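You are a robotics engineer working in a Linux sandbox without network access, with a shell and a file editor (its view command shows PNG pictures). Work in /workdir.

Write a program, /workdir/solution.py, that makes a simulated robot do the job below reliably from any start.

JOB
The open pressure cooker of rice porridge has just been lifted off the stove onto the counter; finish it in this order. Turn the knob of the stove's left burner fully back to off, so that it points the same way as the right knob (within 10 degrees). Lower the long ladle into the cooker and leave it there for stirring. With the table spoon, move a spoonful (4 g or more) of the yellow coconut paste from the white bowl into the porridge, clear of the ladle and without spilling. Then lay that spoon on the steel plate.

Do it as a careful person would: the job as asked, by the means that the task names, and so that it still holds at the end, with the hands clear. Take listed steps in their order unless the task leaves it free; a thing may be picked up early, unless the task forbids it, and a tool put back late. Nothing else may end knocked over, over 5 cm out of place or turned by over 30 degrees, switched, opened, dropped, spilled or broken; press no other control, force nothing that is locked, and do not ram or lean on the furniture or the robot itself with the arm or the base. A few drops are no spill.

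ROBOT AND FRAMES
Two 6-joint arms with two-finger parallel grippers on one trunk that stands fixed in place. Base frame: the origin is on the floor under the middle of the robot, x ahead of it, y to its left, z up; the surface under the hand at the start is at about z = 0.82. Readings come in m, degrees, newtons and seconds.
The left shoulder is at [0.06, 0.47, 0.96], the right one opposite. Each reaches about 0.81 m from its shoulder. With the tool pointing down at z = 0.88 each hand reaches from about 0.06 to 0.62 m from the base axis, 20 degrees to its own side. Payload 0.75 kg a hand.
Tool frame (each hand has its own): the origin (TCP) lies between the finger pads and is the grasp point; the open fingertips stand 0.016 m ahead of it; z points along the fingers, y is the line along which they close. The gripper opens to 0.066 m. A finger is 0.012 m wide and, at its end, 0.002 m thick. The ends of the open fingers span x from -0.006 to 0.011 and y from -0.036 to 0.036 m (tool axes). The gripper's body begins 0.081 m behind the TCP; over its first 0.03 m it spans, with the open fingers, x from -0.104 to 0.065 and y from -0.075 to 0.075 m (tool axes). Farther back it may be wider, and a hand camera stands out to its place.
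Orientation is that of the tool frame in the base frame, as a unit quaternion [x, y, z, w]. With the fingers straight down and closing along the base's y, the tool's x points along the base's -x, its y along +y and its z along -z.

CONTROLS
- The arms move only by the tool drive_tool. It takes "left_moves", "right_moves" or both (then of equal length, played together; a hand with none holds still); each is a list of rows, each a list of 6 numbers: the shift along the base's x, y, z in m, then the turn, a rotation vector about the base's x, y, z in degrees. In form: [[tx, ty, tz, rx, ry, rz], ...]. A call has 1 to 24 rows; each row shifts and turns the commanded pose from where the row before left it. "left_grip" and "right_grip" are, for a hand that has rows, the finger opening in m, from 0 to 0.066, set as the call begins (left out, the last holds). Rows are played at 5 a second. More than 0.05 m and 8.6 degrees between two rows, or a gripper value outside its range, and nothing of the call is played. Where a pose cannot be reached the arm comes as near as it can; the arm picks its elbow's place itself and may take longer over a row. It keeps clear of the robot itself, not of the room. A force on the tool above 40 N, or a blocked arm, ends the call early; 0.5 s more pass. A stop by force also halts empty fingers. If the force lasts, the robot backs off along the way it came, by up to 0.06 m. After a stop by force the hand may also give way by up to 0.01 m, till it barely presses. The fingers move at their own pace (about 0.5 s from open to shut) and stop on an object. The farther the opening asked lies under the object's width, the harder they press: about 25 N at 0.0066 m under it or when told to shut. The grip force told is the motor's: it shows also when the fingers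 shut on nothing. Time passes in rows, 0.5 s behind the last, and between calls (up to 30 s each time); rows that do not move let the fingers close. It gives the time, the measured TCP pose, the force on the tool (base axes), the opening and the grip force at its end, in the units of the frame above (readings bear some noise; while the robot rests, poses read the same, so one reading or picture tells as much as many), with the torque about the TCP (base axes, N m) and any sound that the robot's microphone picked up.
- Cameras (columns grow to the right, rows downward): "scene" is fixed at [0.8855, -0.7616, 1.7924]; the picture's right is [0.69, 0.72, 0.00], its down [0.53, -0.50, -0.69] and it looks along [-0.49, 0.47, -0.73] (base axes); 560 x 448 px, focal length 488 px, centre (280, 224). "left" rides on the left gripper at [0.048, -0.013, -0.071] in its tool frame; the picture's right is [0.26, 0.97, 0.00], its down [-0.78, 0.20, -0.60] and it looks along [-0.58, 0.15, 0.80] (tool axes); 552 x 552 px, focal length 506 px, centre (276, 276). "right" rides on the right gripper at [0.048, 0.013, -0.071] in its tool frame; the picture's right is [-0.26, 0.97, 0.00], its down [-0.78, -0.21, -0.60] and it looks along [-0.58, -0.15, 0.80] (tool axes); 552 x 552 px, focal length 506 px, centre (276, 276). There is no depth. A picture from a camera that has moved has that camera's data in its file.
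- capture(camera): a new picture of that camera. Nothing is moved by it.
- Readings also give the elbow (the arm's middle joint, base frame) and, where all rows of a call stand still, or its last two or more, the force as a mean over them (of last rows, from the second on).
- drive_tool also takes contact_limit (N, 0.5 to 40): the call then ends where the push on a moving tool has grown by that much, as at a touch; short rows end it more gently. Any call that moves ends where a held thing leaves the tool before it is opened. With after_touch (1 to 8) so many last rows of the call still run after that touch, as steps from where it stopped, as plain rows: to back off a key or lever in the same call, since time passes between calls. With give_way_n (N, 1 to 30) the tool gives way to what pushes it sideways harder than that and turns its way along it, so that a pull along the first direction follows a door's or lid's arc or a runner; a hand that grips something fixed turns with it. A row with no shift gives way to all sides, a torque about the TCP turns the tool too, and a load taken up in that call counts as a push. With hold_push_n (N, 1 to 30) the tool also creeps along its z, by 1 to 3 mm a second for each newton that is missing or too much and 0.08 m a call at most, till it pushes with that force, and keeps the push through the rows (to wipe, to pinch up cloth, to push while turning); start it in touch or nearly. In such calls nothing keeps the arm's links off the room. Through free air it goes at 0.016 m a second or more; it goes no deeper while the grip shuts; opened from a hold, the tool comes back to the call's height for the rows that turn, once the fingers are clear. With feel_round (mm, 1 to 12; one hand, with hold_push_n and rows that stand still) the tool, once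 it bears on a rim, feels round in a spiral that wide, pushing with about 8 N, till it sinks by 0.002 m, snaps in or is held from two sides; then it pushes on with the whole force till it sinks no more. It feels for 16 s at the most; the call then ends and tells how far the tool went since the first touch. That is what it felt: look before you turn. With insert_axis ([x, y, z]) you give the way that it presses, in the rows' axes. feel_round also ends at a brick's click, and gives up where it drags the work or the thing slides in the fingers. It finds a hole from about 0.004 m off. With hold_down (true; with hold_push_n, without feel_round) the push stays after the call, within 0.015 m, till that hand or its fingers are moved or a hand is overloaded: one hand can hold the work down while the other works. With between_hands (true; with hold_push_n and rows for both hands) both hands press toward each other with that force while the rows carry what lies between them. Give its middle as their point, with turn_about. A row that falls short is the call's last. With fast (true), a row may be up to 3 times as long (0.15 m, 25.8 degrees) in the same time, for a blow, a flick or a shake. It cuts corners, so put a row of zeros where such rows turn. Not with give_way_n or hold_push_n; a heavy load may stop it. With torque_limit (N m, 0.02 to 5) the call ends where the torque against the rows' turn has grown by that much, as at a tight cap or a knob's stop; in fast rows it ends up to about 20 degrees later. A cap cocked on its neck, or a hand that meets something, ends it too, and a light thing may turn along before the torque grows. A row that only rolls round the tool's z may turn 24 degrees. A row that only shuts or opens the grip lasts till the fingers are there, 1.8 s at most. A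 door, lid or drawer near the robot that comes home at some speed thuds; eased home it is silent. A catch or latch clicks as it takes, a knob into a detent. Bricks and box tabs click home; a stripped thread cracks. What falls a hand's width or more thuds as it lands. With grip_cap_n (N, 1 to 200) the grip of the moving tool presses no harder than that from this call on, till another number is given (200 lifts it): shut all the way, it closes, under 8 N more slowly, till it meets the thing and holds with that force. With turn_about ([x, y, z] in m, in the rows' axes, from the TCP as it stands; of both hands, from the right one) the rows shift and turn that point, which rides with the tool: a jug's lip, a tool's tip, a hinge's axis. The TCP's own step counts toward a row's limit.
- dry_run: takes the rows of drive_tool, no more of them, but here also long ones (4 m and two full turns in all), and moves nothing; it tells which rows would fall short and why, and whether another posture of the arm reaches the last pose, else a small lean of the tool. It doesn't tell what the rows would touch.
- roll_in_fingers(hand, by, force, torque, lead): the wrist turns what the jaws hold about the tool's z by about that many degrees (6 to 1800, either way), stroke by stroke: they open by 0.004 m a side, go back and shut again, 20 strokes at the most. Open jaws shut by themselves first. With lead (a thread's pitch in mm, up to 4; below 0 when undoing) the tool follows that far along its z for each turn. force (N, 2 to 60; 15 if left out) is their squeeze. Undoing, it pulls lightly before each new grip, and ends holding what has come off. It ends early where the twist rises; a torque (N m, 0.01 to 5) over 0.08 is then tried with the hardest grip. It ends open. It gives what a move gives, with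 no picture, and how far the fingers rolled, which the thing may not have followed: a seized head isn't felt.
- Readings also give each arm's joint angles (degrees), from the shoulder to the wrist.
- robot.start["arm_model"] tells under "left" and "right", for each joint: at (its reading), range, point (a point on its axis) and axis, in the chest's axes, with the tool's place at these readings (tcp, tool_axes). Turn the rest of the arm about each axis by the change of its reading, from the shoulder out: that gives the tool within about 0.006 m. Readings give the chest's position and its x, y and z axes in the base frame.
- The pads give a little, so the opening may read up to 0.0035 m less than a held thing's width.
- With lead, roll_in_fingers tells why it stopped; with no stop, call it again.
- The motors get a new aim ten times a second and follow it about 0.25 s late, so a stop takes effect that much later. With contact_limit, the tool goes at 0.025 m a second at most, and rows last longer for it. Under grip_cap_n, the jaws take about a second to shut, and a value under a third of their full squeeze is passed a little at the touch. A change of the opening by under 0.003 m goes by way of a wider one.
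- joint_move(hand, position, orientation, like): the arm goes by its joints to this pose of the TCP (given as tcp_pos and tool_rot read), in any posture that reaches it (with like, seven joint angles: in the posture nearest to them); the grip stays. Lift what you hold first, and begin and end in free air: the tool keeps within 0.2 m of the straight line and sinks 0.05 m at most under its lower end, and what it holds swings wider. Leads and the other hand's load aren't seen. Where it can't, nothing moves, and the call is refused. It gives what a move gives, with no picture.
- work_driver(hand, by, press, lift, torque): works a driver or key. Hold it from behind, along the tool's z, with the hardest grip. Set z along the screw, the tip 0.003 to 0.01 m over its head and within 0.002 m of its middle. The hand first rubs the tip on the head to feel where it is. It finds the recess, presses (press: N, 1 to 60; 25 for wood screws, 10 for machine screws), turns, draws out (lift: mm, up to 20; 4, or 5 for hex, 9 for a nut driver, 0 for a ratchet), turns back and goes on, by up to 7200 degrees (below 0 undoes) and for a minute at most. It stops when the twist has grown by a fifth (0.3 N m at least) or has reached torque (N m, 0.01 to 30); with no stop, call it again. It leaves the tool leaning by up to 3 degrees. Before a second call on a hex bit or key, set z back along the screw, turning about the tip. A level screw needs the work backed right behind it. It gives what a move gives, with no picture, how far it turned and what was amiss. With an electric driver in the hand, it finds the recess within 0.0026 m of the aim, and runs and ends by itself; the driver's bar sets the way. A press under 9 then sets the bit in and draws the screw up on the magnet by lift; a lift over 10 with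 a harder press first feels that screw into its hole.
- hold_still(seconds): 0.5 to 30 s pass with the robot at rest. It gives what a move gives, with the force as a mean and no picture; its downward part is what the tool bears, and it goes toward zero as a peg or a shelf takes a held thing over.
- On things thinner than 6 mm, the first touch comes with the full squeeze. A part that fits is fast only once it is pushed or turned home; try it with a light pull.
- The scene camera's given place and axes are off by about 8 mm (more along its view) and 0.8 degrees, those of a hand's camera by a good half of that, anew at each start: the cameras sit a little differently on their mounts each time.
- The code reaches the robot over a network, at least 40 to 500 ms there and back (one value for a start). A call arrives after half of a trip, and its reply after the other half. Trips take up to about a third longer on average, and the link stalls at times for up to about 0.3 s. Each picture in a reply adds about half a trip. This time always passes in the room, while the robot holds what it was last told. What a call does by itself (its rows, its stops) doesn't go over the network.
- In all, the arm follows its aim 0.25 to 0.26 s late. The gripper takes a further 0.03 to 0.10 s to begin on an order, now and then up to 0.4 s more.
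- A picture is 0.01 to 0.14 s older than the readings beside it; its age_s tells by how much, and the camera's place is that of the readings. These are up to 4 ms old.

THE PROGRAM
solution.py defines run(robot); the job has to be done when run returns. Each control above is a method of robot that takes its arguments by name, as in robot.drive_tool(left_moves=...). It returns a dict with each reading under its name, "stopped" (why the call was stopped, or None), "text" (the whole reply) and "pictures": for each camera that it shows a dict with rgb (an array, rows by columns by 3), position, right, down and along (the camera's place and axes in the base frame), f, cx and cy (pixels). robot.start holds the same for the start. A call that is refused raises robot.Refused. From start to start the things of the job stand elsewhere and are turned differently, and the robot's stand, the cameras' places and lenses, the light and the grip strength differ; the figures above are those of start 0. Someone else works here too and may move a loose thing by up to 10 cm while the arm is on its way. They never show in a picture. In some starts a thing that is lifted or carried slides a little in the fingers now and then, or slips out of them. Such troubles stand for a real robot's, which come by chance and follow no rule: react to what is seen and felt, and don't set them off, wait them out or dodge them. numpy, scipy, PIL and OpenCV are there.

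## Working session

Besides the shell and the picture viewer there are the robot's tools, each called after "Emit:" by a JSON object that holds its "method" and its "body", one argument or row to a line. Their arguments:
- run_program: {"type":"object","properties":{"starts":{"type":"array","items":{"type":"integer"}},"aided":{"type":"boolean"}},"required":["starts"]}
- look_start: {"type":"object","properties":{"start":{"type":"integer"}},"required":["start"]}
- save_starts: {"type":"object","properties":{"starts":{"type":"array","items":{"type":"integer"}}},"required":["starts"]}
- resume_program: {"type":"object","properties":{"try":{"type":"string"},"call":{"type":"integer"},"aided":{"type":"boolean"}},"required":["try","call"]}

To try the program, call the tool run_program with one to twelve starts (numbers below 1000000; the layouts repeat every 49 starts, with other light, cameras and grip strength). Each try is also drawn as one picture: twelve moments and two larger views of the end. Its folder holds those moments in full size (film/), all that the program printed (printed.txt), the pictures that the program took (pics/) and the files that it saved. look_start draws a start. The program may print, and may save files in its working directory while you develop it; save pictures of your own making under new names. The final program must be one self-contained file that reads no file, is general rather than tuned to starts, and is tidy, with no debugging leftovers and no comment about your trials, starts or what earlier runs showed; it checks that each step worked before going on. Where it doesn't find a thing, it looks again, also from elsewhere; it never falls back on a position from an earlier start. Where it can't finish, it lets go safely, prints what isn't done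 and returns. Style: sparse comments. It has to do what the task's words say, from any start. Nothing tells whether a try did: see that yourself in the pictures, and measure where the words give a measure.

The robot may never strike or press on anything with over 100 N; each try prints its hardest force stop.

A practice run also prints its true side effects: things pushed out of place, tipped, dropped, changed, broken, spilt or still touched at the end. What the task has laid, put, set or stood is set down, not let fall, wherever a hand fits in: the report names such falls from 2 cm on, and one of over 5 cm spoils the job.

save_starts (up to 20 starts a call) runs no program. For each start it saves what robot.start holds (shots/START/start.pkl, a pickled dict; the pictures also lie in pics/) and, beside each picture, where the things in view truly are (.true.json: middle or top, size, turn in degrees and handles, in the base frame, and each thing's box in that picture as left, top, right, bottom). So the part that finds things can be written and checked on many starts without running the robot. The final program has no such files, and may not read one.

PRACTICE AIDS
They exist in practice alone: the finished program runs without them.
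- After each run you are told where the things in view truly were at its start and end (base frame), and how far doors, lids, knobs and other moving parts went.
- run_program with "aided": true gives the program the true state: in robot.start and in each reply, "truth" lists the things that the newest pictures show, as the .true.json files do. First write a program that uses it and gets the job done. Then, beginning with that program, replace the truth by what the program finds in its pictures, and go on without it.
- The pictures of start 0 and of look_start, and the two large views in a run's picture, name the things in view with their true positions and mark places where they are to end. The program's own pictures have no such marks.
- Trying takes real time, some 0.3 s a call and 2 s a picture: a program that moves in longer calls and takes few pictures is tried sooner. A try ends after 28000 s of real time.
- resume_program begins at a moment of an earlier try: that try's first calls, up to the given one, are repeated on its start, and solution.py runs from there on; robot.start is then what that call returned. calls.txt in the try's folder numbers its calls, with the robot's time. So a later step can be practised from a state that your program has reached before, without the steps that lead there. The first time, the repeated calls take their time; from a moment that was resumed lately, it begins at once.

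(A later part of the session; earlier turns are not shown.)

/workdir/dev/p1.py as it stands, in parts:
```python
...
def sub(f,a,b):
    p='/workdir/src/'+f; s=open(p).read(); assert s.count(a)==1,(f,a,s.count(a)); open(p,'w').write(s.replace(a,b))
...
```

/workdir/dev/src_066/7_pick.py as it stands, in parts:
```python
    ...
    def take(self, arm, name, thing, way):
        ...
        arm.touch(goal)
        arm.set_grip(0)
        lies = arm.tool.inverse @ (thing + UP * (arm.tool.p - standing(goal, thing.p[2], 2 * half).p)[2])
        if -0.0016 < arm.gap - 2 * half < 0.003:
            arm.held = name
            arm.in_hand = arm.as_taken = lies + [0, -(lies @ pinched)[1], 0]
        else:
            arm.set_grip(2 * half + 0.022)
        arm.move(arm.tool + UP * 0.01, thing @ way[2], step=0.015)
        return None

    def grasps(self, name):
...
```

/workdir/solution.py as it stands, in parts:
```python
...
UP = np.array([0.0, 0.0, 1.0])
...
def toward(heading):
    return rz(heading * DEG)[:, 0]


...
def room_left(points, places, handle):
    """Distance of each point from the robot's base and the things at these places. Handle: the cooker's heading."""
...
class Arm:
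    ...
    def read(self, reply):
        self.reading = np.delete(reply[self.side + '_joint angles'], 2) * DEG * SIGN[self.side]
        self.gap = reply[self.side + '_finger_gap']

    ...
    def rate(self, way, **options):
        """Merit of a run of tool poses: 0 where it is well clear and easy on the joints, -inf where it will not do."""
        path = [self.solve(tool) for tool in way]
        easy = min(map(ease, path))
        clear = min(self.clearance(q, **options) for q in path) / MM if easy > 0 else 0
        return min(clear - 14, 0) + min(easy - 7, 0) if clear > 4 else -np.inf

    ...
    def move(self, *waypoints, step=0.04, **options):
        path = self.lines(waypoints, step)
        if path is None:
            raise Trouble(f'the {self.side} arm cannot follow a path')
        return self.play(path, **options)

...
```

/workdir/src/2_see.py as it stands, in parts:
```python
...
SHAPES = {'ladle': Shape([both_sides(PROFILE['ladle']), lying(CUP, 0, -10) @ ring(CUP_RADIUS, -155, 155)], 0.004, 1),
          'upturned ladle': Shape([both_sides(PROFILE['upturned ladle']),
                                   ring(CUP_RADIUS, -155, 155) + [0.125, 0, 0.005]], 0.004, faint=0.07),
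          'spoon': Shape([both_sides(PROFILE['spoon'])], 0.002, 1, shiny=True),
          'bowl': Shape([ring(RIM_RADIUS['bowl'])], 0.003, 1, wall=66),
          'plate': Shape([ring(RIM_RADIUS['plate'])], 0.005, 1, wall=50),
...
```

View /workdir/dev/m0.png

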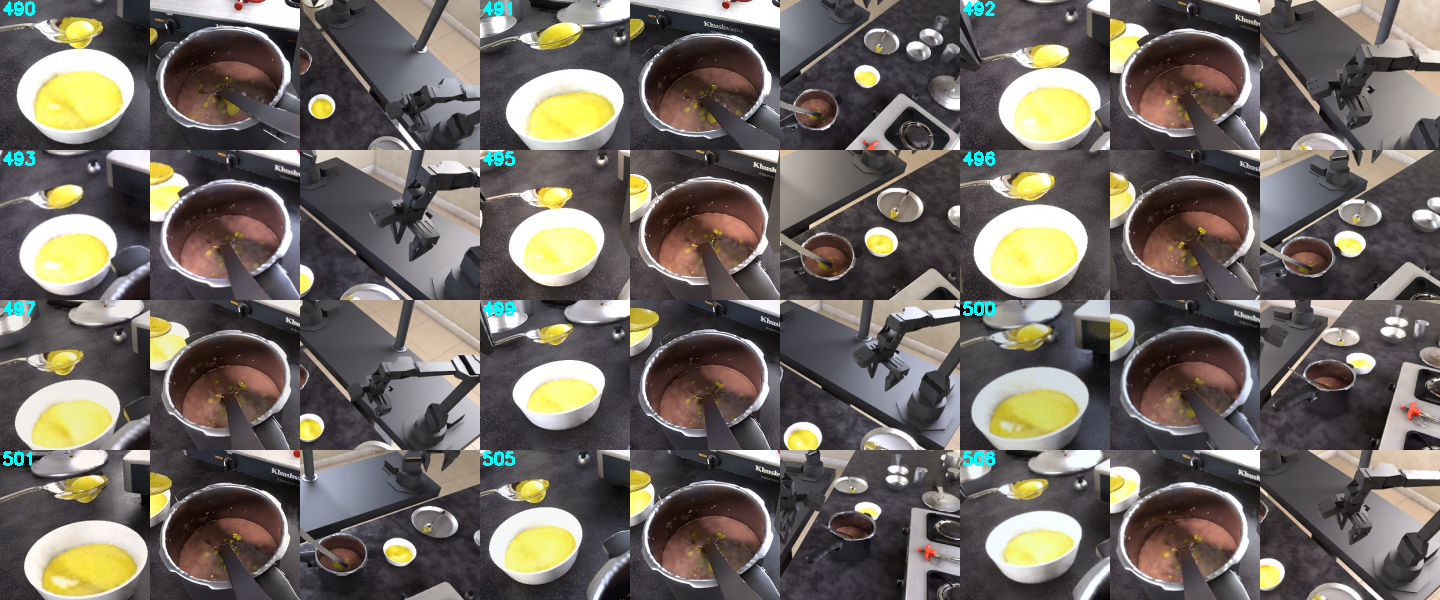

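View /workdir/runs/070_start506/film.png

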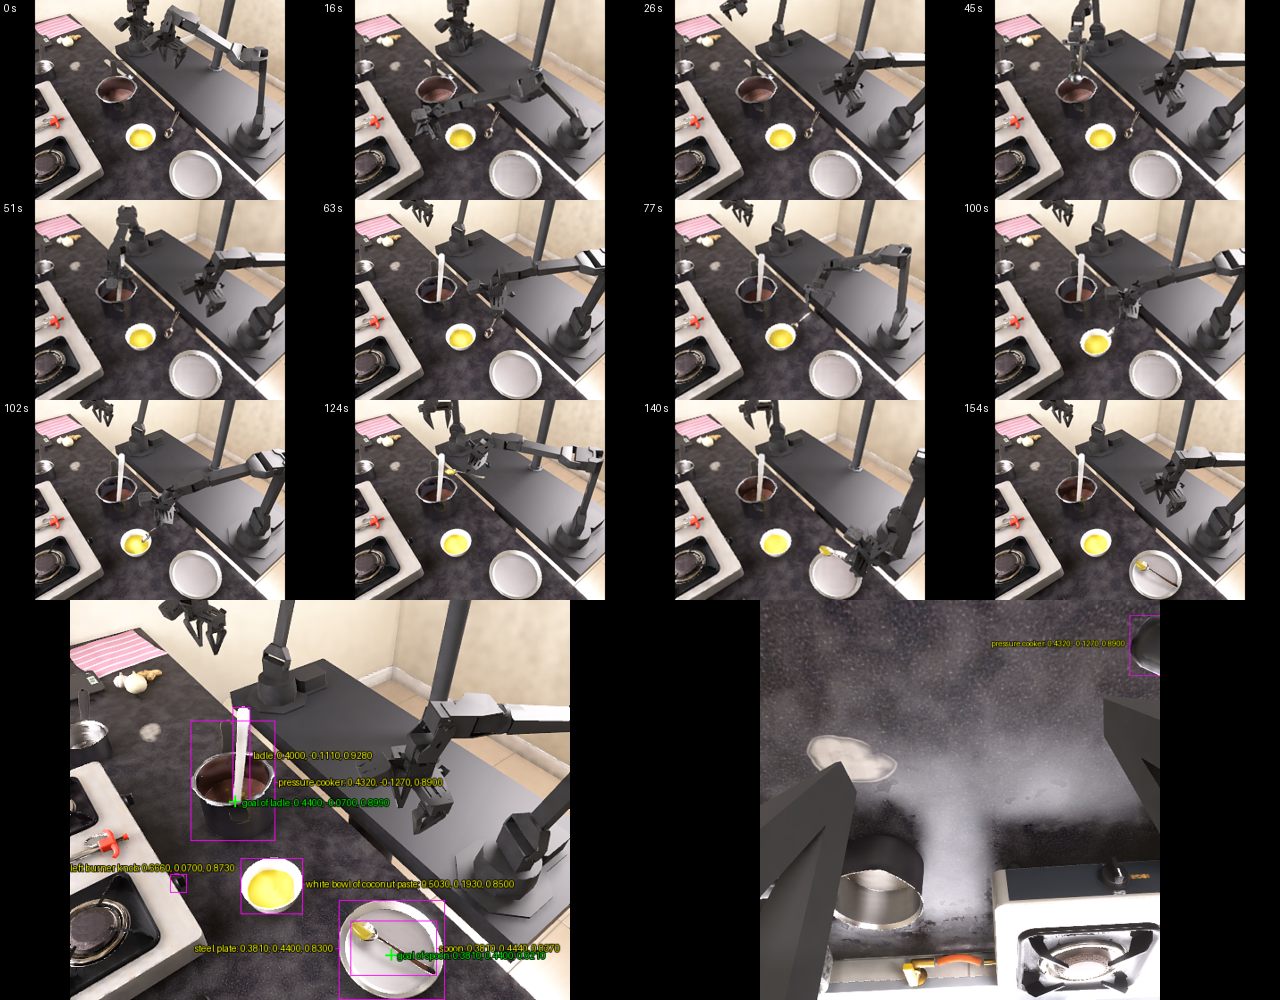

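```bash
cd /workdir; ls runs/070_start506/pics | grep png | tr '\n' ' '; ls runs/070_start506/film; python - <<'E'
import cv2,glob,numpy as np
fs=sorted(glob.glob('/workdir/runs/070_start506/pics/*.png'))
sel=fs[-17:-5]
ims=[]
for f in sel:
    im=cv2.imread(f)
    if 'scene' not in f: im=im[::-1,::-1]
    im=cv2.resize(im,(360,360),interpolation=cv2.INTER_AREA).copy(); cv2.putText(im,f.split('/')[-1],(2,14),0,.55,(255,255,0),2); ims.append(im)
cv2.imwrite('/workdir/dev/m1.png',np.vstack([np.hstack(ims[i:i+4]) for i in range(0,12,4)]))
E
```

```text
000_left.png 000_right.png 000_scene.png 002_left.png 005_left.png 010_left.png 014_left.png 017_scene.png 019_right.png 021_right.png 024_right.png 028_right.png 036_scene.png 037_right.png 046_left.png 048_left.png 049_scene.png 051_left.png 052_scene.png 054_left.png 057_left.png 060_left.png 064_left.png 067_left.png 070_left.png 078_scene.png 079_left.png 081_scene.png 082_left.png 090_left.png 093_right.png 095_right.png 097_scene.png 098_left.png 104_right.png 107_scene.png 108_left.png 116_left.png 00_0s.png
01_16s.png
02_26s.png
03_45s.png
04_51s.png
05_63s.png
06_77s.png
07_100s.png
08_102s.png
09_124s.png
10_140s.png
11_154s.png
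```

View /workdir/dev/m1.png

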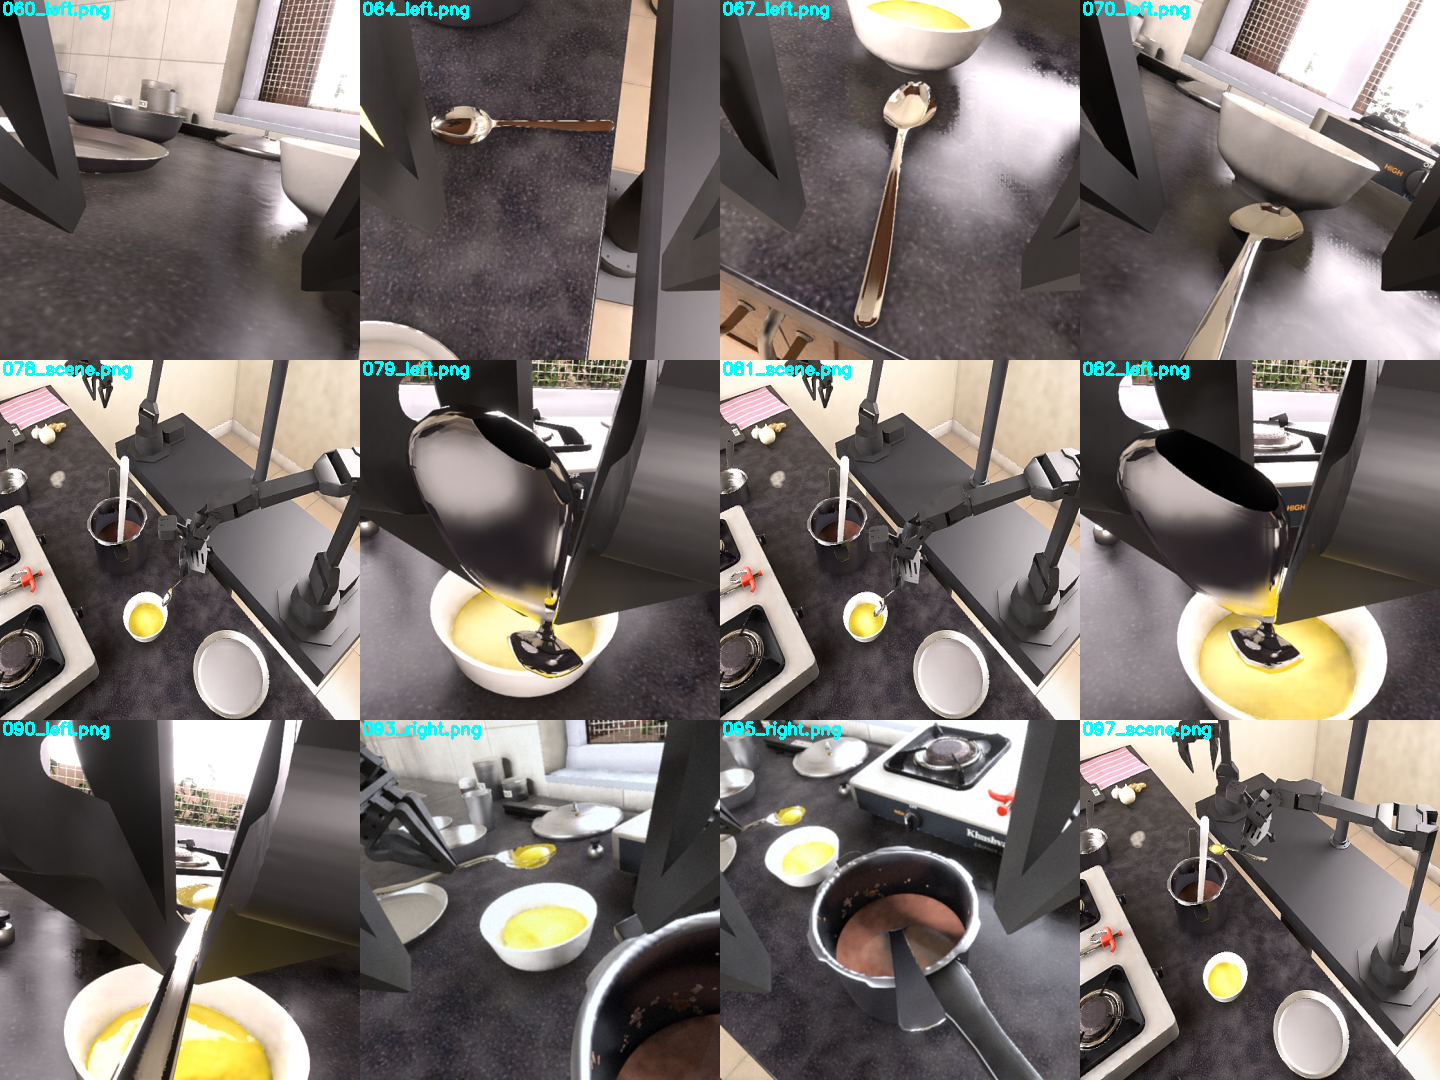

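```bash
cd /workdir; cat src/5_arm.py
```

```text
# ---------------------------------------------------------------- clearance

def hand_points(side, gap):
    """Points on the gripper, in the tool frame, each with a radius."""
    grid = itertools.product
    rail = [(x, y, z, 0) for x, y, z in grid((-33, 30), range(-76, 77, 19), (-78, -100))]
    camera = [(65, MOUNT[side].p[1] / MM + y, z, 0) for y, z in grid((-12, 12), (-70, -93))]
    housing = [(x, y, z, 0) for x, y, z in grid((-115, -75), (-25, 25), (-95, -135))]
    fingers = [(x, y * (gap / MM / 2 + 28), -50, 0) for x, y in grid((-30, 28), (-1, 1))]
    wrist = [(0, 0, z, 32) for z in range(-120, -201, -20)]
    return np.array(rail + camera + housing + fingers + wrist) * MM


def balls(name, pose):
    """Spheres that stand for a utensil at a pose."""
    along, _, height = PROFILE[name].T
    x = np.linspace(along[0], along[-1], 14)
    points, radii = np.c_[x, 0 * x, np.interp(x, along, height)], np.full(14, 0.003)
    if name != 'spoon':
        points, radii = np.vstack([points, CUP]), np.r_[radii, CUP_RADIUS]
    return np.c_[pose @ points, radii]


def ease(q):
    """Degrees by which a posture stays off the joints' ends and off a straight elbow or wrist."""
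    if q is None:
        return -90
    return min(*((q - LIMITS[:, 0]) / DEG - [0, 0, 15, 0, 4, 0]), *((LIMITS[:, 1] - q) / DEG))


def beyond(sideways, above):
    return np.where((sideways > 0) & (above > 0), np.hypot(sideways, above), np.maximum(sideways, above))


def room_left(points, places, handle):
    """Distance of each point from the robot's base and the things at these places. Handle: the cooker's heading."""
    xy, z = points[:, :2], points[:, 2]
    gaps = [beyond(xy[:, 0] - 0.17, z - 0.835)]
    gaps += [beyond(norm(xy - shoulder[:2]) - 0.065, z - 0.99) for shoulder in SHOULDER.values()]
    for name, place in places.items():
        if name == 'knob':
            gaps += [beyond(place[0] - xy[:, 0], z - 0.905), beyond(place[0] + 0.03 - xy[:, 0], z - 0.94)]
        elif name == 'cooker':
            out = norm(xy - place[:2])
            gaps += [beyond(out - 0.095, z - 0.962), beyond(out - 0.108, np.abs(z - 0.954) - 0.008)]
            along = np.clip((points - place) @ toward(handle), -0.12, 0.25)
            aside = norm((points - place - along[:, None] * toward(handle))[:, :2])
            gaps.append(beyond(aside - 0.025, np.abs(z - 0.94) - 0.025))
        elif name in RIM_RADIUS:
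            gaps.append(beyond(norm(xy - place[:2]) - RIM_RADIUS[name], z - HEIGHT[name]))
    return np.min(gaps, 0)


# ---------------------------------------------------------------- one arm with its camera

LANDMARKS = list(HEIGHT)
SIGHTINGS = itertools.count(1)


class Arm:
    """Poses here are true ones: the readings are put right by a Kalman filter fed with sightings of landmarks."""

    def __init__(self, robot, side):
        self.robot, self.side = robot, side
        self.sliding, self.trust = np.zeros(6), 0.8
        self.places, self.seen_at, self.handle, self.obstacles = {}, {}, -130, np.zeros((0, 4))
        self.held = self.in_hand = self.as_taken = None
        self.mount, self.finger_pictures = MOUNT[side], []
        self.forget()
        self.read(robot.start)
        self.command = self.holding()

    def forget(self):
        # Joint offsets, shoulder flex per N m, camera turn about the fingertips, then x and y of each landmark.
        self.state = np.zeros(10 + 2 * len(LANDMARKS))
        self.doubt = np.diag(np.r_[np.array([0.6, 0.7, 0.7, 1.6, 1.6, 3.5, 0.08, 0.35, 0.35, 0.35]) * DEG,
                                   np.ones(2 * len(LANDMARKS))] ** 2)
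        for name, place in self.places.items():
            self.assume(name, place, 0.03)

    def read(self, reply):
        self.reading = np.delete(reply[self.side + '_joint angles'], 2) * DEG * SIGN[self.side]
        self.gap = reply[self.side + '_finger_gap']

    def error(self, q):
        return self.state[:6] + np.eye(6)[1] * self.state[6] * (shoulder_load(self.side, q) - 5)

    @property
    def joints(self):
        return self.reading + self.error(self.reading)

    @property
    def tool(self):
        return forward(self.side, self.joints)

    # ---- seeing

    def aim_view(self, view):
        view.pose = self.tool @ Pose(TIP, turn(self.state[7:10])) @ Pose(-TIP) @ self.mount
        return view

    def calibrate(self, picture):
        """A finger can blend into one background, so the first few pictures are pooled."""
        self.finger_pictures.append(picture)
        before, self.mount = self.mount, find_mount(self.finger_pictures, self.side)
        if norm(self.mount.p - before.p) > 0.003:
            self.forget()

    def look(self, picture=None):
        picture = picture or self.robot.capture(camera=self.side)['pictures'][self.side]
        if len(self.finger_pictures) < 4 and self.gap > OPEN - 0.001:
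            self.calibrate(picture)
        view = self.aim_view(View(picture))
        view.hide_fingers(self.tool, self.gap)
        if self.held == 'spoon':
            self.follow_spoon(view)
        if self.held:
            view.hide_hull(self.tool @ self.in_hand @ SHAPES[self.held].points, 8)
        return view

    def follow_spoon(self, view):
        """Allow for the spoon having tipped down between the pads since it was taken."""
        def tipped(angle):
            return Pose(R=ry(angle * DEG)) @ self.as_taken

        guesses = [self.tool @ tipped(angle) @ Pose([slid, 0, 0]) for angle in range(-4, 29, 4) for slid in (0, -0.01)]
        seen = best_fit(view, 'spoon', guesses, np.diag(spread(2.5, 2) ** 2), whole=False)
        if seen:
            drop = (SCOOP - (self.tool @ self.as_taken).inverse @ seen @ SCOOP)[2] / MM
            self.in_hand = tipped((drop + 2) / 1.35 if drop > 7 else 0)

    def hide_from(self, view):
        """Leave out of another camera's view what the arm and its load cover."""
        body = self.body(self.joints, self.gap)
        for part in (body[:-7], body[-7:]):
            view.hide_hull((part[:, None, :3] + part[:, None, 3:] * ring(1)[::20] @ view.pose.R.T).reshape(-1, 3), 2)

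    def effect(self, point):
        """How the pose of a thing seen at this point follows the filter's state."""
        tool, points, axes = chain(self.side, self.joints)
        points = np.vstack([points, points[1], [tool @ TIP] * 3])
        axes = np.vstack([axes, axes[1] * (shoulder_load(self.side, self.reading) - 5), tool.R.T])
        return np.pad(np.hstack([np.cross(axes, point - points), axes]).T, ((0, 0), (0, 2 * len(LANDMARKS))))

    def sighting_doubt(self, point):
        H = self.effect(point)
        return H @ self.doubt @ H.T + np.diag(spread([25, 25, 4], 0.7) ** 2)

    def learn(self, name, pose):
        k = slice(10 + 2 * LANDMARKS.index(name), 12 + 2 * LANDMARKS.index(name))
        H = self.effect(pose.p)
        play = H[:, :6] * np.array([0.1, 0.15, 0.15, 0.3, 0.3, 0.3]) * DEG
        noise = (np.linalg.inv(pose.information + np.diag(spread(300, 60) ** -2)) + play @ play.T
                 + np.diag(spread(1.2, 0.3) ** 2))
        H[:2, k] = -np.eye(2)
        for moved in (False, True):
            if moved or name not in self.places:
                self.assume(name, pose.p, 0.1)
            miss = pose.to(Pose(np.r_[self.state[k], HEIGHT[name]]))
            weight = np.linalg.inv(H @ self.doubt @ H.T + noise)
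            if miss @ weight @ miss < 22:
                gain = self.doubt @ H.T @ weight
                self.state += gain @ miss
                self.doubt -= gain @ H @ self.doubt
                break
        for i, other in enumerate(LANDMARKS):
            if other in self.places:
                self.places[other] = np.r_[self.state[10 + 2 * i:12 + 2 * i], HEIGHT[other]]

    def assume(self, name, place, doubt):
        k = slice(10 + 2 * LANDMARKS.index(name), 12 + 2 * LANDMARKS.index(name))
        self.state[k], self.doubt[k], self.doubt[:, k] = place[:2], 0, 0
        self.doubt[k, k] = np.eye(2) * doubt ** 2
        self.places[name] = np.r_[place[:2], HEIGHT[name]]

    def survey(self, view, *names):
        """Find landmarks in a fresh view and learn from them; gives those found, as they lie before the hand."""
        found = {}
        for name in names:
            doubt = self.sighting_doubt(self.places.get(name, view.pose @ [0, 0, 0.4]))
            if name == 'knob':
                pose = find_dial(view, doubt, self.places.get(name))
            else:
                pose = confirm_rim(view, name, doubt, self.places[name]) if self.held else find_rim(view, name, doubt)
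            if pose:
                found[name] = pose, view.pose.inverse @ pose
                self.learn(name, pose)
                self.seen_at[name] = next(SIGHTINGS)
                self.aim_view(view)
        for pose, seen in found.values():
            pose.p, pose.R = view.pose @ seen.p, view.pose.R @ seen.R
        return {name: pose for name, (pose, _) in found.items()}

    # ---- planning

    def body(self, q, gap, load=True):
        tool, points, _ = chain(self.side, q)
        hand = hand_points(self.side, gap)
        if self.held and load:
            hand = np.vstack([hand, balls(self.held, self.in_hand)])
        fore = np.c_[np.linspace(points[2], points[3], 7), np.full(7, 0.035)]
        return np.vstack([np.c_[tool @ hand[:, :3], hand[:, 3]], fore])

    def clearance(self, q, gap=OPEN, tips=True, but=None):
        """Least distance of the arm and its load from the room and the other arm, but for the vessel worked in."""
        if q is None:
            return -1.0
        gap = self.gap if self.held else gap
        body = self.body(q, gap, load=but is None)
        above = (body[:, 2] - body[:, 3]).min() - COUNTER
        if tips:
            ends = forward(self.side, q) @ [TIP + [0, gap / 2, 0], TIP - [0, gap / 2, 0]]
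            body = np.vstack([body, np.c_[ends, [0.005] * 2]])
        room = room_left(body[:, :3], {name: place for name, place in self.places.items() if name != but}, self.handle)
        apart = norm(body[:, None, :3] - self.obstacles[:, :3]) - self.obstacles[:, 3]
        return min(above, (np.minimum(room, apart.min(1, initial=1)) - body[:, 3]).min())

    def rate(self, way, **options):
        """Merit of a run of tool poses: 0 where it is well clear and easy on the joints, -inf where it will not do."""
        path = [self.solve(tool) for tool in way]
        easy = min(map(ease, path))
        clear = min(self.clearance(q, **options) for q in path) / MM if easy > 0 else 0
        return min(clear - 14, 0) + min(easy - 7, 0) if clear > 4 else -np.inf

    def best_way(self, ways, **options):
        """Of (liking, tool poses), the best that can be followed, with its merit."""
        best = (-np.inf, None)
        for liking, way in sorted(ways, key=lambda entry: -entry[0]):
            merit = liking + self.rate(way, **options) if liking > best[0] else -np.inf
            if merit > best[0] and self.lines(way[1:], begin=way[0]) is not None:
                best = merit, way
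        return best

    def mind(self, other, extra=np.zeros((0, 4))):
        """Take the other arm, where it stands now, and further spheres as obstacles."""
        self.obstacles = np.vstack([other.body(other.joints, OPEN)[::2] + [0, 0, 0, 0.025], extra,
                                    np.r_[other.tool.p, 0.05]])

    def solve(self, tool):
        return solve_joints(self.side, tool)

    def with_tips_at(self, posture, point):
        """The fingertips at a point with the wrist as in this posture, unless shoulder or elbow run out of range."""
        def miss(q):
            return np.r_[(forward(self.side, q) @ TIP - point) / MM, (q - posture)[3:] / DEG]

        low, high = LIMITS.T + np.array([[0, 0, 9, 0, 0, 0], [0, -1.2, 0, 0, 0, 0]]) * DEG
        return least_squares(miss, np.clip(posture, low + 1e-3, high - 1e-3), bounds=(low, high), xtol=1e-3).x

    def nearest(self, q, goal):
        """The posture near q that comes closest to a pose just out of range, or None."""
        def miss(q):
            return forward(self.side, q).to(goal) / spread(1, 2)

        found = least_squares(miss, np.clip(q, *(LIMITS + [1e-6, -1e-6]).T), bounds=LIMITS.T, max_nfev=20)
        return found.x if norm(found.fun) < 4 else None

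    def lines(self, waypoints, step=0.04, begin=None):
        """Joint angles along straight lines through the waypoints, or None. From a given beginning they are exact."""
        path, here = [self.solve(begin) if begin else self.joints], begin or self.tool
        for there in waypoints:
            x = here.to(there)
            count = int(max(norm(x[:3]) / step, norm(x[3:]) / min(7 * DEG, step * 6))) + 1
            for i in range(count):
                tool = here.nudged(x * (i + 1) / count)
                q = self.solve(tool)
                if q is None or np.abs(q - path[-1]).max() > 0.7:
                    q = None if begin else self.nearest(path[-1], tool)
                    if q is None:
                        return None
                path.append(q)
            here = there
        return path[1:]

    def sweep(self, a, b):
        """Joint angles evenly between two postures, a row apart."""
        poses = [forward(self.side, q) for q in np.linspace(a, b, 9)]
        steps = np.array([one.to(two) for one, two in zip(poses, poses[1:])])
        rows = np.maximum(norm(steps[:, :3]) / 0.046, norm(steps[:, 3:]) / (8 * DEG))
        rows = np.r_[0, np.cumsum(np.maximum(rows, np.abs(b - a).max() / (8 * 18 * DEG)) + 1e-6)]
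        shares = np.interp(np.linspace(0, rows[-1], int(rows[-1]) + 2)[1:], rows, np.linspace(0, 1, 9))
        return [a + (b - a) * share for share in shares]

    def route(self, goal):
        """A path to the goal that keeps as clear as its ends do, by way of higher poses if need be.

        A utensil is first drawn out from under what overhangs it."""
        ends = [self.joints, self.solve(goal)]
        if ends[1] is None:
            return None
        needed = [min(0.025, self.clearance(q) - 0.003) for q in ends]
        lowest = min(self.tool.p[2], goal.p[2], 0.95) - 0.01
        outs = [self.tool + toward(heading) * far for far in (0.02, 0.04, 0.07) for heading in range(0, 360, 45)]
        heights = sorted(itertools.product((0, 0.05, 0.1, 0.17, 0.25), repeat=2), key=sum)
        for out, (rise, fall) in itertools.product([None] + (outs if self.held and lowest < 0.94 else []), heights):
            vias = [(out, 0)] * bool(out) + [(out or self.tool, rise)] * bool(rise) + [(goal, fall)] * bool(fall)
            stops = [ends[0], *(self.raised(*via) for via in vias), ends[1]]
            if any(q is None for q in stops):
                continue
            path = [q for a, b in zip(stops, stops[1:]) for q in self.sweep(a, b)]
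            if all(self.clearance(q) > min(needed[0] + 0.006 * i, needed[1] + 0.006 * (len(path) - 1 - i), 0.025)
                   and forward(self.side, q).p[2] > lowest for i, q in enumerate(path)):
                return path
        return None

    def raised(self, tool, rise):
        inward = (SHOULDER[self.side] - tool.p) * [1, 1, 0]
        postures = (self.solve(tool + UP * rise + inward / norm(inward) * rise * k) for k in (0, 0.3, 0.7))
        return next((q for q in postures if q is not None), None)

    # ---- moving

    def holding(self):
        """The command that would hold the arm where it reads."""
        return forward(self.side, self.reading + trailing(self.side, self.reading, self.sliding))

    def play(self, path, grip=None, rest=0, free=True, **options):
        """Drive through joint angles, leading the command by what the joints trail. Gives the reason for a stop."""
        q, rows = self.reading, []
        for true in path:
            wanted = true - self.error(true)
            self.sliding = np.clip(self.sliding + (wanted - q) / (0.15 * DEG), -1, 1)
            q, before = wanted, self.command
            self.command = forward(self.side, q + trailing(self.side, q, self.sliding))
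            row = before.to(self.command) / [1, 1, 1, DEG, DEG, DEG]
            parts = int(max(norm(row[:3]) / 0.0495, norm(row[3:]) / 8.5)) + 1
            rows += [(row / parts).tolist()] * parts
        rows += [[0.0] * 6] * rest
        if grip is not None:
            options[self.side + '_grip'] = grip
        for i in range(0, len(rows), 24):
            reply = self.robot.drive_tool(**{self.side + '_moves': rows[i:i + 24]}, **options)
            self.read(reply)
            stop = reply['stopped'] or next((key for key in reply if 'out of reach' in key), None)
            if stop:
                self.sliding, self.trust = np.zeros(6), 0.8
                self.command = self.holding()
            if self.held and grip is None and self.gap < 0.0008:
                name, self.held = self.held, None
                raise Trouble(f'the {name} has slipped from the fingers')
            if stop:
                return stop
        if free and len(path):
            self.command = self.command.nudged(self.trust * self.command.to(self.holding()))
            self.trust = max(0.3, self.trust * 0.65)
        return None

    def move(self, *waypoints, step=0.04, **options):
        path = self.lines(waypoints, step)
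        if path is None:
            raise Trouble(f'the {self.side} arm cannot follow a path')
        return self.play(path, **options)

    def settle(self, goal, within=0.002):
        for _ in range(3):
            if norm(self.tool @ TIP - goal @ TIP) > within:
                self.command = self.command.nudged(0.5 * self.command.to(self.holding()))
                self.move(goal)

    def travel(self, goal, **options):
        for _ in range(3):
            path = self.route(goal)
            if path is None:
                break
            self.play(path, **options)
            if norm(self.tool.p - goal.p) < 0.025 and norm(self.tool.to(goal)[3:]) < 6 * DEG:
                return
        raise Trouble(f'the {self.side} arm finds no clear way')

    def watch(self, spot, distance, dip, heading=None):
        """Take a view of a spot from about this distance and direction."""
        heading = bearing(spot - SHOULDER[self.side]) if heading is None else heading
        changes = itertools.product((0, 15, -15, 35, -35), (0, -10, 10, -20, -30), (0, 0.06, 0.12, 0.2))
        for swing, tip, back in sorted(changes, key=lambda c: abs(c[0]) / 20 + abs(c[1]) / 10 + c[2] / 0.06):
            sight = toward(heading + swing) * np.cos((dip + tip) * DEG) - UP * np.sin((dip + tip) * DEG)
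            R = pointing(heading + swing, dip + tip + 36)
            R = turn(np.cross(R @ self.mount.R[:, 2], sight)) @ R
            goal = Pose(spot - sight * (distance + back) - R @ self.mount.p, R)
            q = self.solve(goal)
            if self.clearance(q) > 0.035 and ease(q) > 3 and self.route(goal):
                self.travel(goal, grip=OPEN)
                return self.look()
        return None

    def touch(self, goal):
        """Go slowly down through the goal till the counter is met. The joints' friction can feign a touch."""
        for force in (7, 8, 10, 13, 16, 20):
            self.move(goal - UP * 0.008, step=0.004, contact_limit=force, free=False)
            if self.tool.p[2] < goal.p[2] + 0.004:
                break

    def lower(self, goal):
        """Go slowly down a little past the goal, so that what is held comes to bear."""
        self.move(goal - UP * 0.003, step=0.005, free=False)

    def set_grip(self, gap):
        for _ in range(3):
            if not self.play([], grip=gap, rest=3):
                break
```

```bash
cd /workdir; cat dev/p1.py; cat dev/e2.py; cat runs/066_start45/printed.txt; grep -n "HEIGHT =\|RIM_RADIUS =\|COUNTER\b.*=" src/*.py | head; cat dev/t18.py
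```

```text
import re
def sub(f,a,b):
    p='/workdir/src/'+f; s=open(p).read(); assert s.count(a)==1,(f,a,s.count(a)); open(p,'w').write(s.replace(a,b))
def between(f,a,b,new):
    p='/workdir/src/'+f; s=open(p).read(); i=s.index(a); j=s.index(b,i+1) if b else len(s); open(p,'w').write(s[:i]+new+s[j:])
exec(open('/workdir/dev/p1.py').read())
between('2_see.py', 'def handle_heading(', 'def disc', '''def handle_heading(view, cooker, expected):
    """The way that the cooker's long handle points: both its sides and the short handle have to show."""
    x, y = SHAPES['handles'].points[:, :2].T

    def score(swing):
        uv, normal, seen = view.trace(SHAPES['handles'], lying(cooker, expected + swing))
        edge = np.tanh(view.edges(uv, normal, 2.5, SHAPES['handles'])[1] / 0.25) * seen
        parts = [edge[part].mean() for part in ((x > 0) & (y > 0), (x > 0) & (y < 0), x < 0)]
        return np.cbrt(np.prod(parts)) - 0.001 * abs(swing)

    return expected + max(range(-180, 180, 2), key=score)


''')
sub('5_arm.py', "{}, {}, None, np.zeros((0, 4))", "{}, {}, -130, np.zeros((0, 4))")
between('8_steps.py', "    def leaning(", "    def ladle_grasps", '''    def leaning(self, cooker, heading, out=0.045, height=0.857, pitch=49, roll=0):
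        """The ladle with its cup on the cooker's floor by the wall and its handle on the rim, or on its way there."""
        return lying(np.r_[cooker[:2], height] + toward(heading) * out, heading, pitch, roll) @ Pose(-CUP)

    def ladle_way(self, in_hand):
        """Rolled a little to one side, the ladle can be lowered farther from the shoulder."""
        arm, ways = self.right, []
        for heading, roll in itertools.product(range(-10, 101, 10), (0, 12, -12, 24, -24)):
            way = [self.leaning(arm.places['cooker'], heading, *stage, roll=roll) @ in_hand.inverse
                   for stage in ((0, 1.03, 15), (0.022, 0.955, 33), (0.04, 0.885, 49), ())]
            ways.append((-0.15 * abs(heading - 48) - 0.3 * abs(roll), way))
        return arm.best_way(ways, but='cooker')

''')
sub('8_steps.py', "toward(self.ladle_heading % 180 + (100 if self.ladle_heading > 0 else 80))", "toward(self.ladle_heading + 100)")
Trying again: the knob is out of reach.
Trying again: the knob is not to be seen.
Trying again: the knob is not to be seen.
Trying again: the knob is not to be seen.
Trying again: the knob is not to be seen.
Stopped: the knob is not to be seen. Not done: turn the left burner off; put the ladle in the cooker; add the paste to the porridge; lay the spoon on the plate.
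src/1_kin.py:10:COUNTER = 0.82
src/2_see.py:39:RIM_RADIUS = {'bowl': 0.066, 'plate': 0.104, 'cooker': 0.09}
src/2_see.py:40:HEIGHT = {'bowl': 0.879, 'plate': 0.84, 'cooker': 0.96, 'knob': 0.873}
src/7_pick.py:14:        return best_fit(view, name, search(view, SHAPES[name], COUNTER, range(0, 360, 3), 5, least=0.6), doubt)
src/7_pick.py:22:                view = arm.watch(np.r_[spot, COUNTER], 0.33 if name == 'spoon' else 0.4, 68, heading)
exec(open('/workdir/dev/mock.py').read())
import traceback
for i in map(int,sys.argv[1:]):
    r,job=world(i); t0=time.time(); W['angle']=0
    try:
        for step in (job.turn_knob_off,job.put_ladle,job.add_paste,job.lay_spoon,job.withdraw): step()
        print(i,'ok',round(r.t),W['notes'],round(time.time()-t0,1))
    except Trouble as e: print(i,'FAIL',step.__name__,e,W['notes'],[f.name+':'+str(f.lineno) for f in traceback.extract_tb(e.__traceback__)][1:])
```

```bash
cd /workdir; cat src/1_kin.py
```

```text
"""Turn the left burner off, put the ladle in the cooker, add a spoonful of paste, lay the spoon on the plate."""
import itertools

import cv2
import numpy as np
from scipy.ndimage import map_coordinates
from scipy.optimize import least_squares
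from scipy.spatial.transform import Rotation

COUNTER = 0.82
UP = np.array([0.0, 0.0, 1.0])
MM, DEG = 1e-3, np.pi / 180
OPEN = 0.066


class Trouble(Exception):
    """A step cannot be finished."""


# ---------------------------------------------------------------- geometry

def rx(a):
    c, s = np.cos(a), np.sin(a)
    return np.array([[1, 0, 0], [0, c, -s], [0, s, c]])


def ry(a):
    c, s = np.cos(a), np.sin(a)
    return np.array([[c, 0, s], [0, 1, 0], [-s, 0, c]])


def rz(a):
    c, s = np.cos(a), np.sin(a)
    return np.array([[c, -s, 0], [s, c, 0], [0, 0, 1]])


def turn(w):
    return Rotation.from_rotvec(w).as_matrix()


def rotvec(R):
    return Rotation.from_matrix(R).as_rotvec()


def norm(v):
    return np.linalg.norm(v, axis=-1)


class Pose:
    def __init__(self, p=(0, 0, 0), R=np.eye(3)):
        self.p, self.R = np.array(p, float), R

    def __matmul__(self, other):
        if isinstance(other, Pose):
            return Pose(self.p + self.R @ other.p, self.R @ other.R)
        return self.p + np.asarray(other) @ self.R.T

    def __add__(self, shift):
        return Pose(self.p + shift, self.R)

    def __sub__(self, shift):
        return Pose(self.p - shift, self.R)

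    @property
    def inverse(self):
        return Pose(-self.R.T @ self.p, self.R.T)

    @property
    def heading(self):
        return bearing(self.R[:, 0])

    @property
    def roll(self):
        return np.arctan2(self.R[2, 1], self.R[2, 2]) / DEG

    def nudged(self, x):
        return Pose(self.p + x[:3], turn(x[3:]) @ self.R)

    def to(self, other):
        return np.r_[other.p - self.p, rotvec(other.R @ self.R.T)]


def lying(p, heading, dip=0.0, roll=0.0):
    """Pose of a thing whose x runs along the heading, dipped below level and rolled about itself."""
    return Pose(p, rz(heading * DEG) @ ry(dip * DEG) @ rx(roll * DEG))


def bearing(v):
    return np.arctan2(v[1], v[0]) / DEG


def toward(heading):
    return rz(heading * DEG)[:, 0]


def pointing(heading, dip, roll=0.0):
    """Tool axes with the fingers along the heading, dipped below level, and the camera underneath."""
    return rz(heading * DEG) @ ry((90 + dip) * DEG) @ rz(roll * DEG)


# ---------------------------------------------------------------- arm kinematics

UPPER, UPPER_SKEW, FORE, HAND = 0.3059, 11.23 * DEG, 0.30, 0.1998
LIMITS = np.array([[-170, 170], [-100, 69.5], [25, 160], [-170, 170], [6, 123], [-173, 173]]) * DEG
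SHOULDER = {'left': np.array([0.06, 0.47, 0.96]), 'right': np.array([0.06, -0.47, 0.96])}
SIGN = {'left': np.array([-1, 1, 1, -1, 1, -1]), 'right': np.ones(6)}
MOUNT = {'left': Pose([0.048, -0.0127, -0.071], turn(np.array([-31.19, -23.97, 72.45]) * DEG)),
         'right': Pose([0.048, 0.0127, -0.071], turn(np.array([-25.67, -33.40, 100.81]) * DEG))}
TIP = np.array([0.003, 0.0, 0.016])


def chain(side, q):
    """Tool pose, and a point on each joint's axis and that axis."""
    waist = rz(q[0])
    elbow = SHOULDER[side] + waist @ ry(q[1] + UPPER_SKEW)[:, 2] * UPPER
    fore = waist @ ry(q[1] + q[2]) @ rz(q[3])
    wrist = elbow + fore[:, 2] * FORE
    R = fore @ ry(q[4]) @ rz(q[5])
    points = np.array([SHOULDER[side], SHOULDER[side], elbow, wrist, wrist, wrist])
    axes = np.array([UP, waist[:, 1], waist[:, 1], fore[:, 2], fore[:, 1], R[:, 2]])
    return Pose(wrist + R[:, 2] * HAND, R), points, axes


def forward(side, q):
    return chain(side, q)[0]


def solve_joints(side, tool):
    """Joint angles for a tool pose, or None where it is out of range."""
    w = tool.p - tool.R[:, 2] * HAND - SHOULDER[side]
    c = (w @ w - UPPER ** 2 - FORE ** 2) / (2 * UPPER * FORE)
    if abs(c) > 1:
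        return None
    bend = np.arccos(c)
    waist = np.arctan2(w[1], w[0])
    shoulder = np.arccos(w[2] / norm(w)) - np.arctan2(FORE * np.sin(bend), UPPER + FORE * c) - UPPER_SKEW
    M = (rz(waist) @ ry(shoulder + bend + UPPER_SKEW)).T @ tool.R
    q = np.array([waist, shoulder, bend + UPPER_SKEW, np.arctan2(M[1, 2], M[0, 2]),
                  np.arccos(np.clip(M[2, 2], -1, 1)), np.arctan2(M[2, 1], -M[2, 0])])
    return q if (q > LIMITS[:, 0]).all() and (q < LIMITS[:, 1]).all() else None


def shoulder_load(side, q):
    tool, points, _ = chain(side, q)
    out = (np.array([points[2], points[3], tool.p]) - SHOULDER[side]) @ [np.cos(q[0]), np.sin(q[0]), 0]
    return out @ [8.3, 8.8, 4.4]


def trailing(side, q, sliding):
    """How far the soft joints stay behind their command, by gravity and by friction."""
    load = shoulder_load(side, q)
    sag = np.array([0, -0.17 * load, -0.4, 0, -0.25, 0])
    friction = np.array([0.14, 0.28 + 0.105 * abs(load), 0.52, 0.06, 0.15, 0.06])
    return (sag + friction * sliding) * DEG
```

```bash
cd /workdir; cat > dev/e2.py <<'E'
exec(open('/workdir/dev/p1.py').read())
sub('7_pick.py', '''        arm.move(arm.tool + UP * 0.01, thing @ way[2], step=0.015)
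        return None
''', '''        self.lift(arm, thing @ way[2])
        return None

    def lift(self, arm, above):
        """Raise the hand; what it holds is first drawn out from under a vessel's rim."""
        way = [arm.tool + UP * 0.01, above]
        for far, heading in itertools.product((0, 0.01, 0.02, 0.03, 0.045), range(0, 360, 30)) if arm.held else ():
            drawn = [tool + toward(heading) * far for tool in way]
            outline = arm.tool @ arm.in_hand @ SHAPES[arm.held].points + toward(heading) * far
            if room_left(outline, arm.places, arm.handle).min() > 0.003 and arm.rate(drawn, but='counter') > -np.inf:
                way = drawn
                break
        arm.move(*way, step=0.015)
''')
E
python dev/e2.py; cat src/*.py > solution.py; awk 'length>120' solution.py | wc -l; sed -n 1,60p src/2_see.py; cat dev/mock.py | head -90
```

```text
0
# ---------------------------------------------------------------- outlines

class Shape:
    """An outline that runs anticlockwise seen from above. Polarity 1: brighter inside, -1: darker, 0: either.

    With a wall angle (degrees from level), only that part of a rim counts whose outer wall is hidden.
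    On a shiny thing, which also mirrors dark wood, warm colour counts as bright, and the outermost edge is taken."""

    def __init__(self, lines, spacing, polarity=0, wall=None, shiny=False, faint=0.12):
        points, tangents = [], []
        for line in lines:
            line = np.asarray(line, float)
            run = np.r_[0, np.cumsum(norm(np.diff(line, axis=0)))]
            at = np.arange(spacing / 2, run[-1], spacing)
            part = np.searchsorted(run, at) - 1
            along = (line[part + 1] - line[part]) / np.diff(run)[part, None]
            points.append(line[part] + along * (at - run[part])[:, None])
            tangents.append(along)
        self.points, self.tangents = np.vstack(points), np.vstack(tangents)
        self.polarity, self.shiny, self.faint = polarity, shiny, faint
        self.outward = np.cross(self.tangents, UP)
        self.wall = None if wall is None else self.outward * np.sin(wall * DEG) - UP * np.cos(wall * DEG)


def ring(radius, start=0, end=360):
    a = np.linspace(start, end, 181) * DEG
    return np.c_[np.cos(a), np.sin(a), 0 * a] * radius


def both_sides(profile):
    return np.vstack([profile[::-1], profile[1:] * [1, -1, 1]])


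def finger_edges(gap):
    edge = np.array([[14.2, 18.6, -20], [8, 0, 16], [-2.3, -0.2, 15.4], [-20.4, 5, -35]]) * MM + [0, gap / 2, 0]
    return [edge, edge * [1, -1, 1]]


RIM_RADIUS = {'bowl': 0.066, 'plate': 0.104, 'cooker': 0.09}
HEIGHT = {'bowl': 0.879, 'plate': 0.84, 'cooker': 0.96, 'knob': 0.873}
# A utensil's frame lies on the counter under its middle, x toward its bowl. Profiles give x, half width and height.
PROFILE = {'ladle': np.array([(-159, 0, 2.5), (-156, 8.5, 2.5), (-150, 14, 2.5), (-140, 15.5, 2.5), (-100, 14.6, 2.5),
                              (-60, 14, 4.5), (-20, 12.8, 10.5), (30, 11.5, 19), (75, 10.7, 27),
                              (90, 11.4, 29.5)]) * MM,
           'spoon': np.array([(-94.5, 0, 3), (-93, 3.2, 3), (-89, 6.3, 2.7), (-70, 6.1, 2.7), (-45, 5.4, 6),
                              (-15, 4.1, 11.2), (15, 3.1, 16.4), (27, 3.1, 17.5), (33, 4.1, 16.5), (38, 9.6, 15.2),
                              (47, 16.5, 14.2), (54, 19, 13.8), (62, 19.7, 13.6), (75, 17.4, 13.7), (86, 12, 13.8),
                              (92, 7, 14), (94.5, 0, 14)]) * MM}
PROFILE['upturned ladle'] = np.c_[PROFILE['ladle'][:, :2], np.array([2, 2, 2.5, 3, 7.5, 10.5, 9.7, 7.5, 5.3, 4.6]) * MM]
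NECK = {'ladle': 0.09, 'upturned ladle': 0.09, 'spoon': 0.033}
# For either way that the ladle may lie, the pose of an upright one with its handle along the same line.
UPRIGHT = {'ladle': Pose(), 'upturned ladle': lying((-0.006, 0, -0.005), 0, 12.7)}
CUP, CUP_RADIUS, SCOOP = np.array([0.124, 0, 0.036]), 0.0345, np.array([0.062, 0, 0.0136])
SHAPES = {'ladle': Shape([both_sides(PROFILE['ladle']), lying(CUP, 0, -10) @ ring(CUP_RADIUS, -155, 155)], 0.004, 1),
          'upturned ladle': Shape([both_sides(PROFILE['upturned ladle']),
                                   ring(CUP_RADIUS, -155, 155) + [0.125, 0, 0.005]], 0.004, faint=0.07),
          'spoon': Shape([both_sides(PROFILE['spoon'])], 0.002, 1, shiny=True),
          'bowl': Shape([ring(RIM_RADIUS['bowl'])], 0.003, 1, wall=66),
          'plate': Shape([ring(RIM_RADIUS['plate'])], 0.005, 1, wall=50),
          'cooker': Shape([ring(RIM_RADIUS['cooker'])], 0.004, -1),
exec(open('/workdir/dev/load.py').read())
S0=start(5)
class Robot:
    Refused=ValueError
    def __init__(s,S): s.start=S; s.q={k:joints(S,k) for k in SIGN}; s.cmd={k:forward(k,s.q[k]) for k in SIGN}; s.gap={k:.066 for k in SIGN}; s.t=0; s.log=[]
    def drive_tool(s,**k):
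        side='left' if 'left_moves' in k else 'right'; rows=k[side+'_moves']; s.t+=len(rows)*.2+.8
        if side+'_grip' in k:
            s.gap[side]=k[side+'_grip']
            if s.gap[side]==0:
                n='spoon' if side=='left' or W.get('now')=='spoon' else 'ladle'; s.gap[side]=2*np.interp((W[n].inverse@(s.cmd[side]@TIP))[0],*PROFILE[n].T[:2])
        stop=None; arm=getattr(W['job'],side)
        for r in rows:
            s.cmd[side]=s.cmd[side].nudged(np.array(r)*[1,1,1,DEG,DEG,DEG]); q=solve_joints(side,s.cmd[side])
            if q is None: print('   unreachable row'); continue
            s.q[side]=q
            if W.get('loaded') and side=='left': W['tilt']=max(W['tilt'],np.degrees(np.arccos((s.cmd[side]@arm.in_hand).R[2,2])))
        return {side+'_joint angles':np.insert(s.q[side]/DEG*SIGN[side],2,0),side+'_finger_gap':s.gap[side],'stopped':stop,side+'_force':[0,0,0]}
trailing=lambda side,q,sl: np.zeros(6)
W={}
class V:
    def __init__(s,arm): s.pose=arm.tool@arm.mount
    def sees(s,p): c=s.pose.inverse@p; return c[2]>0 and abs(c[0]/c[2])<.4 and abs(c[1]/c[2])<.6
Arm.look=Arm.look_past=lambda self,pic=None: V(self)
def survey(self,view,*names):
    f={}
    for n in names:
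        if n in W['places'] and view.sees(W['places'][n]):
            self.assume(n,W['places'][n],.005); f[n]=Pose(W['places'][n]); f[n].angle=W['angle']
    return f
Arm.survey=survey
def touch(self,goal,beyond=7): self.move(goal,step=.004)
Arm.touch=touch
def sight(self,arm,view,name,near=None):
    W['now']=name
    if name not in W: return None
    W[name].name,W[name].merit=name,1
    return W[name] if near or view.sees(W[name].p) else None
Job.sight=sight
_rel=Job.release
def release(self,arm): W[arm.held]=arm.tool@arm.in_hand; W['notes'].append('rel '+arm.held); _rel(self,arm)
Job.release=release
find_rim=lambda *a: None
def world(i,rng=None):
    l=layout(i); W.clear(); W.update(angle=90,tilt=0,notes=[])
    W['places']={'cooker':np.r_[l['cooker'],.96],'bowl':np.r_[l['bowl'],.879],'knob':l['knob'],'plate':np.r_[l['plate'],.84]}
    W['ladle']=lying(np.r_[l['ladle'][:2],COUNTER],l['ladle'][2]+180); W['spoon']=lying(np.r_[l['spoon'][:2],COUNTER],l['spoon'][2])
    r=Robot(start(i)); job=Job(r); W['job']=job
    for a in (job.left,job.right):
        for n in ('cooker','bowl'): a.assume(n,W['places'][n],.01)
    job.left.assume('knob',l['knob'],.01)
    return r,job

Job.ladle_leans=lambda self: (self.park(self.right), self.find_vessel(self.left,'cooker',.38), self.find_vessel(self.right,'cooker',.38), setattr(self,'in_cooker',balls('ladle',W['ladle']-self.right.places['cooker'])+[0,0,0,.015]))
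lump_grams=lambda *a: 7
flecks=lambda *a: 100
V.hide_hull=lambda *a: None
Job.oversee=lambda self,name,picture=None: True
_world=world
def world(i,rng=None):
    r,job=_world(i); T={t['name']:t for f in glob.glob(f'/workdir/shots/{i}/pics/*.true.json') for t in json.load(open(f)) if 'centre' in t} if isinstance(json.load(open(glob.glob(f'/workdir/shots/{i}/pics/*.true.json')[0])),list) else {t['name']:t for f in glob.glob(f'/workdir/shots/{i}/pics/*.true.json') for t in json.load(open(f))['things'] if 'centre' in t}
    job.left.handle=job.right.handle=T['pressure cooker']['yaw']-114; return r,job
_route=Arm.route
def route(self,goal):
    p=_route(self,goal)
    if p and self.held and self.tool.p[2]<.93:
        d=(forward(self.side,p[0]).p-self.tool.p)*1e3
        if norm(d[:2])>2*abs(d[2]): W['notes'].append(f'out {d[:2].round()}')
    return p
Arm.route=route

_way=Job.ladle_way
_put=Job.approach
def approach(self,arm,name,plan):
    w=_put(self,arm,name,plan)
    if arm.held=='ladle': e=w[-1]@arm.in_hand; W['notes'].append(f"ladle h{e.heading:.0f} r{e.roll:.0f} hold {arm.in_hand.inverse.roll:.0f} ease {min(ease(arm.solve(t)) for t in w):.0f}")
    return w
Job.approach=approach
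```

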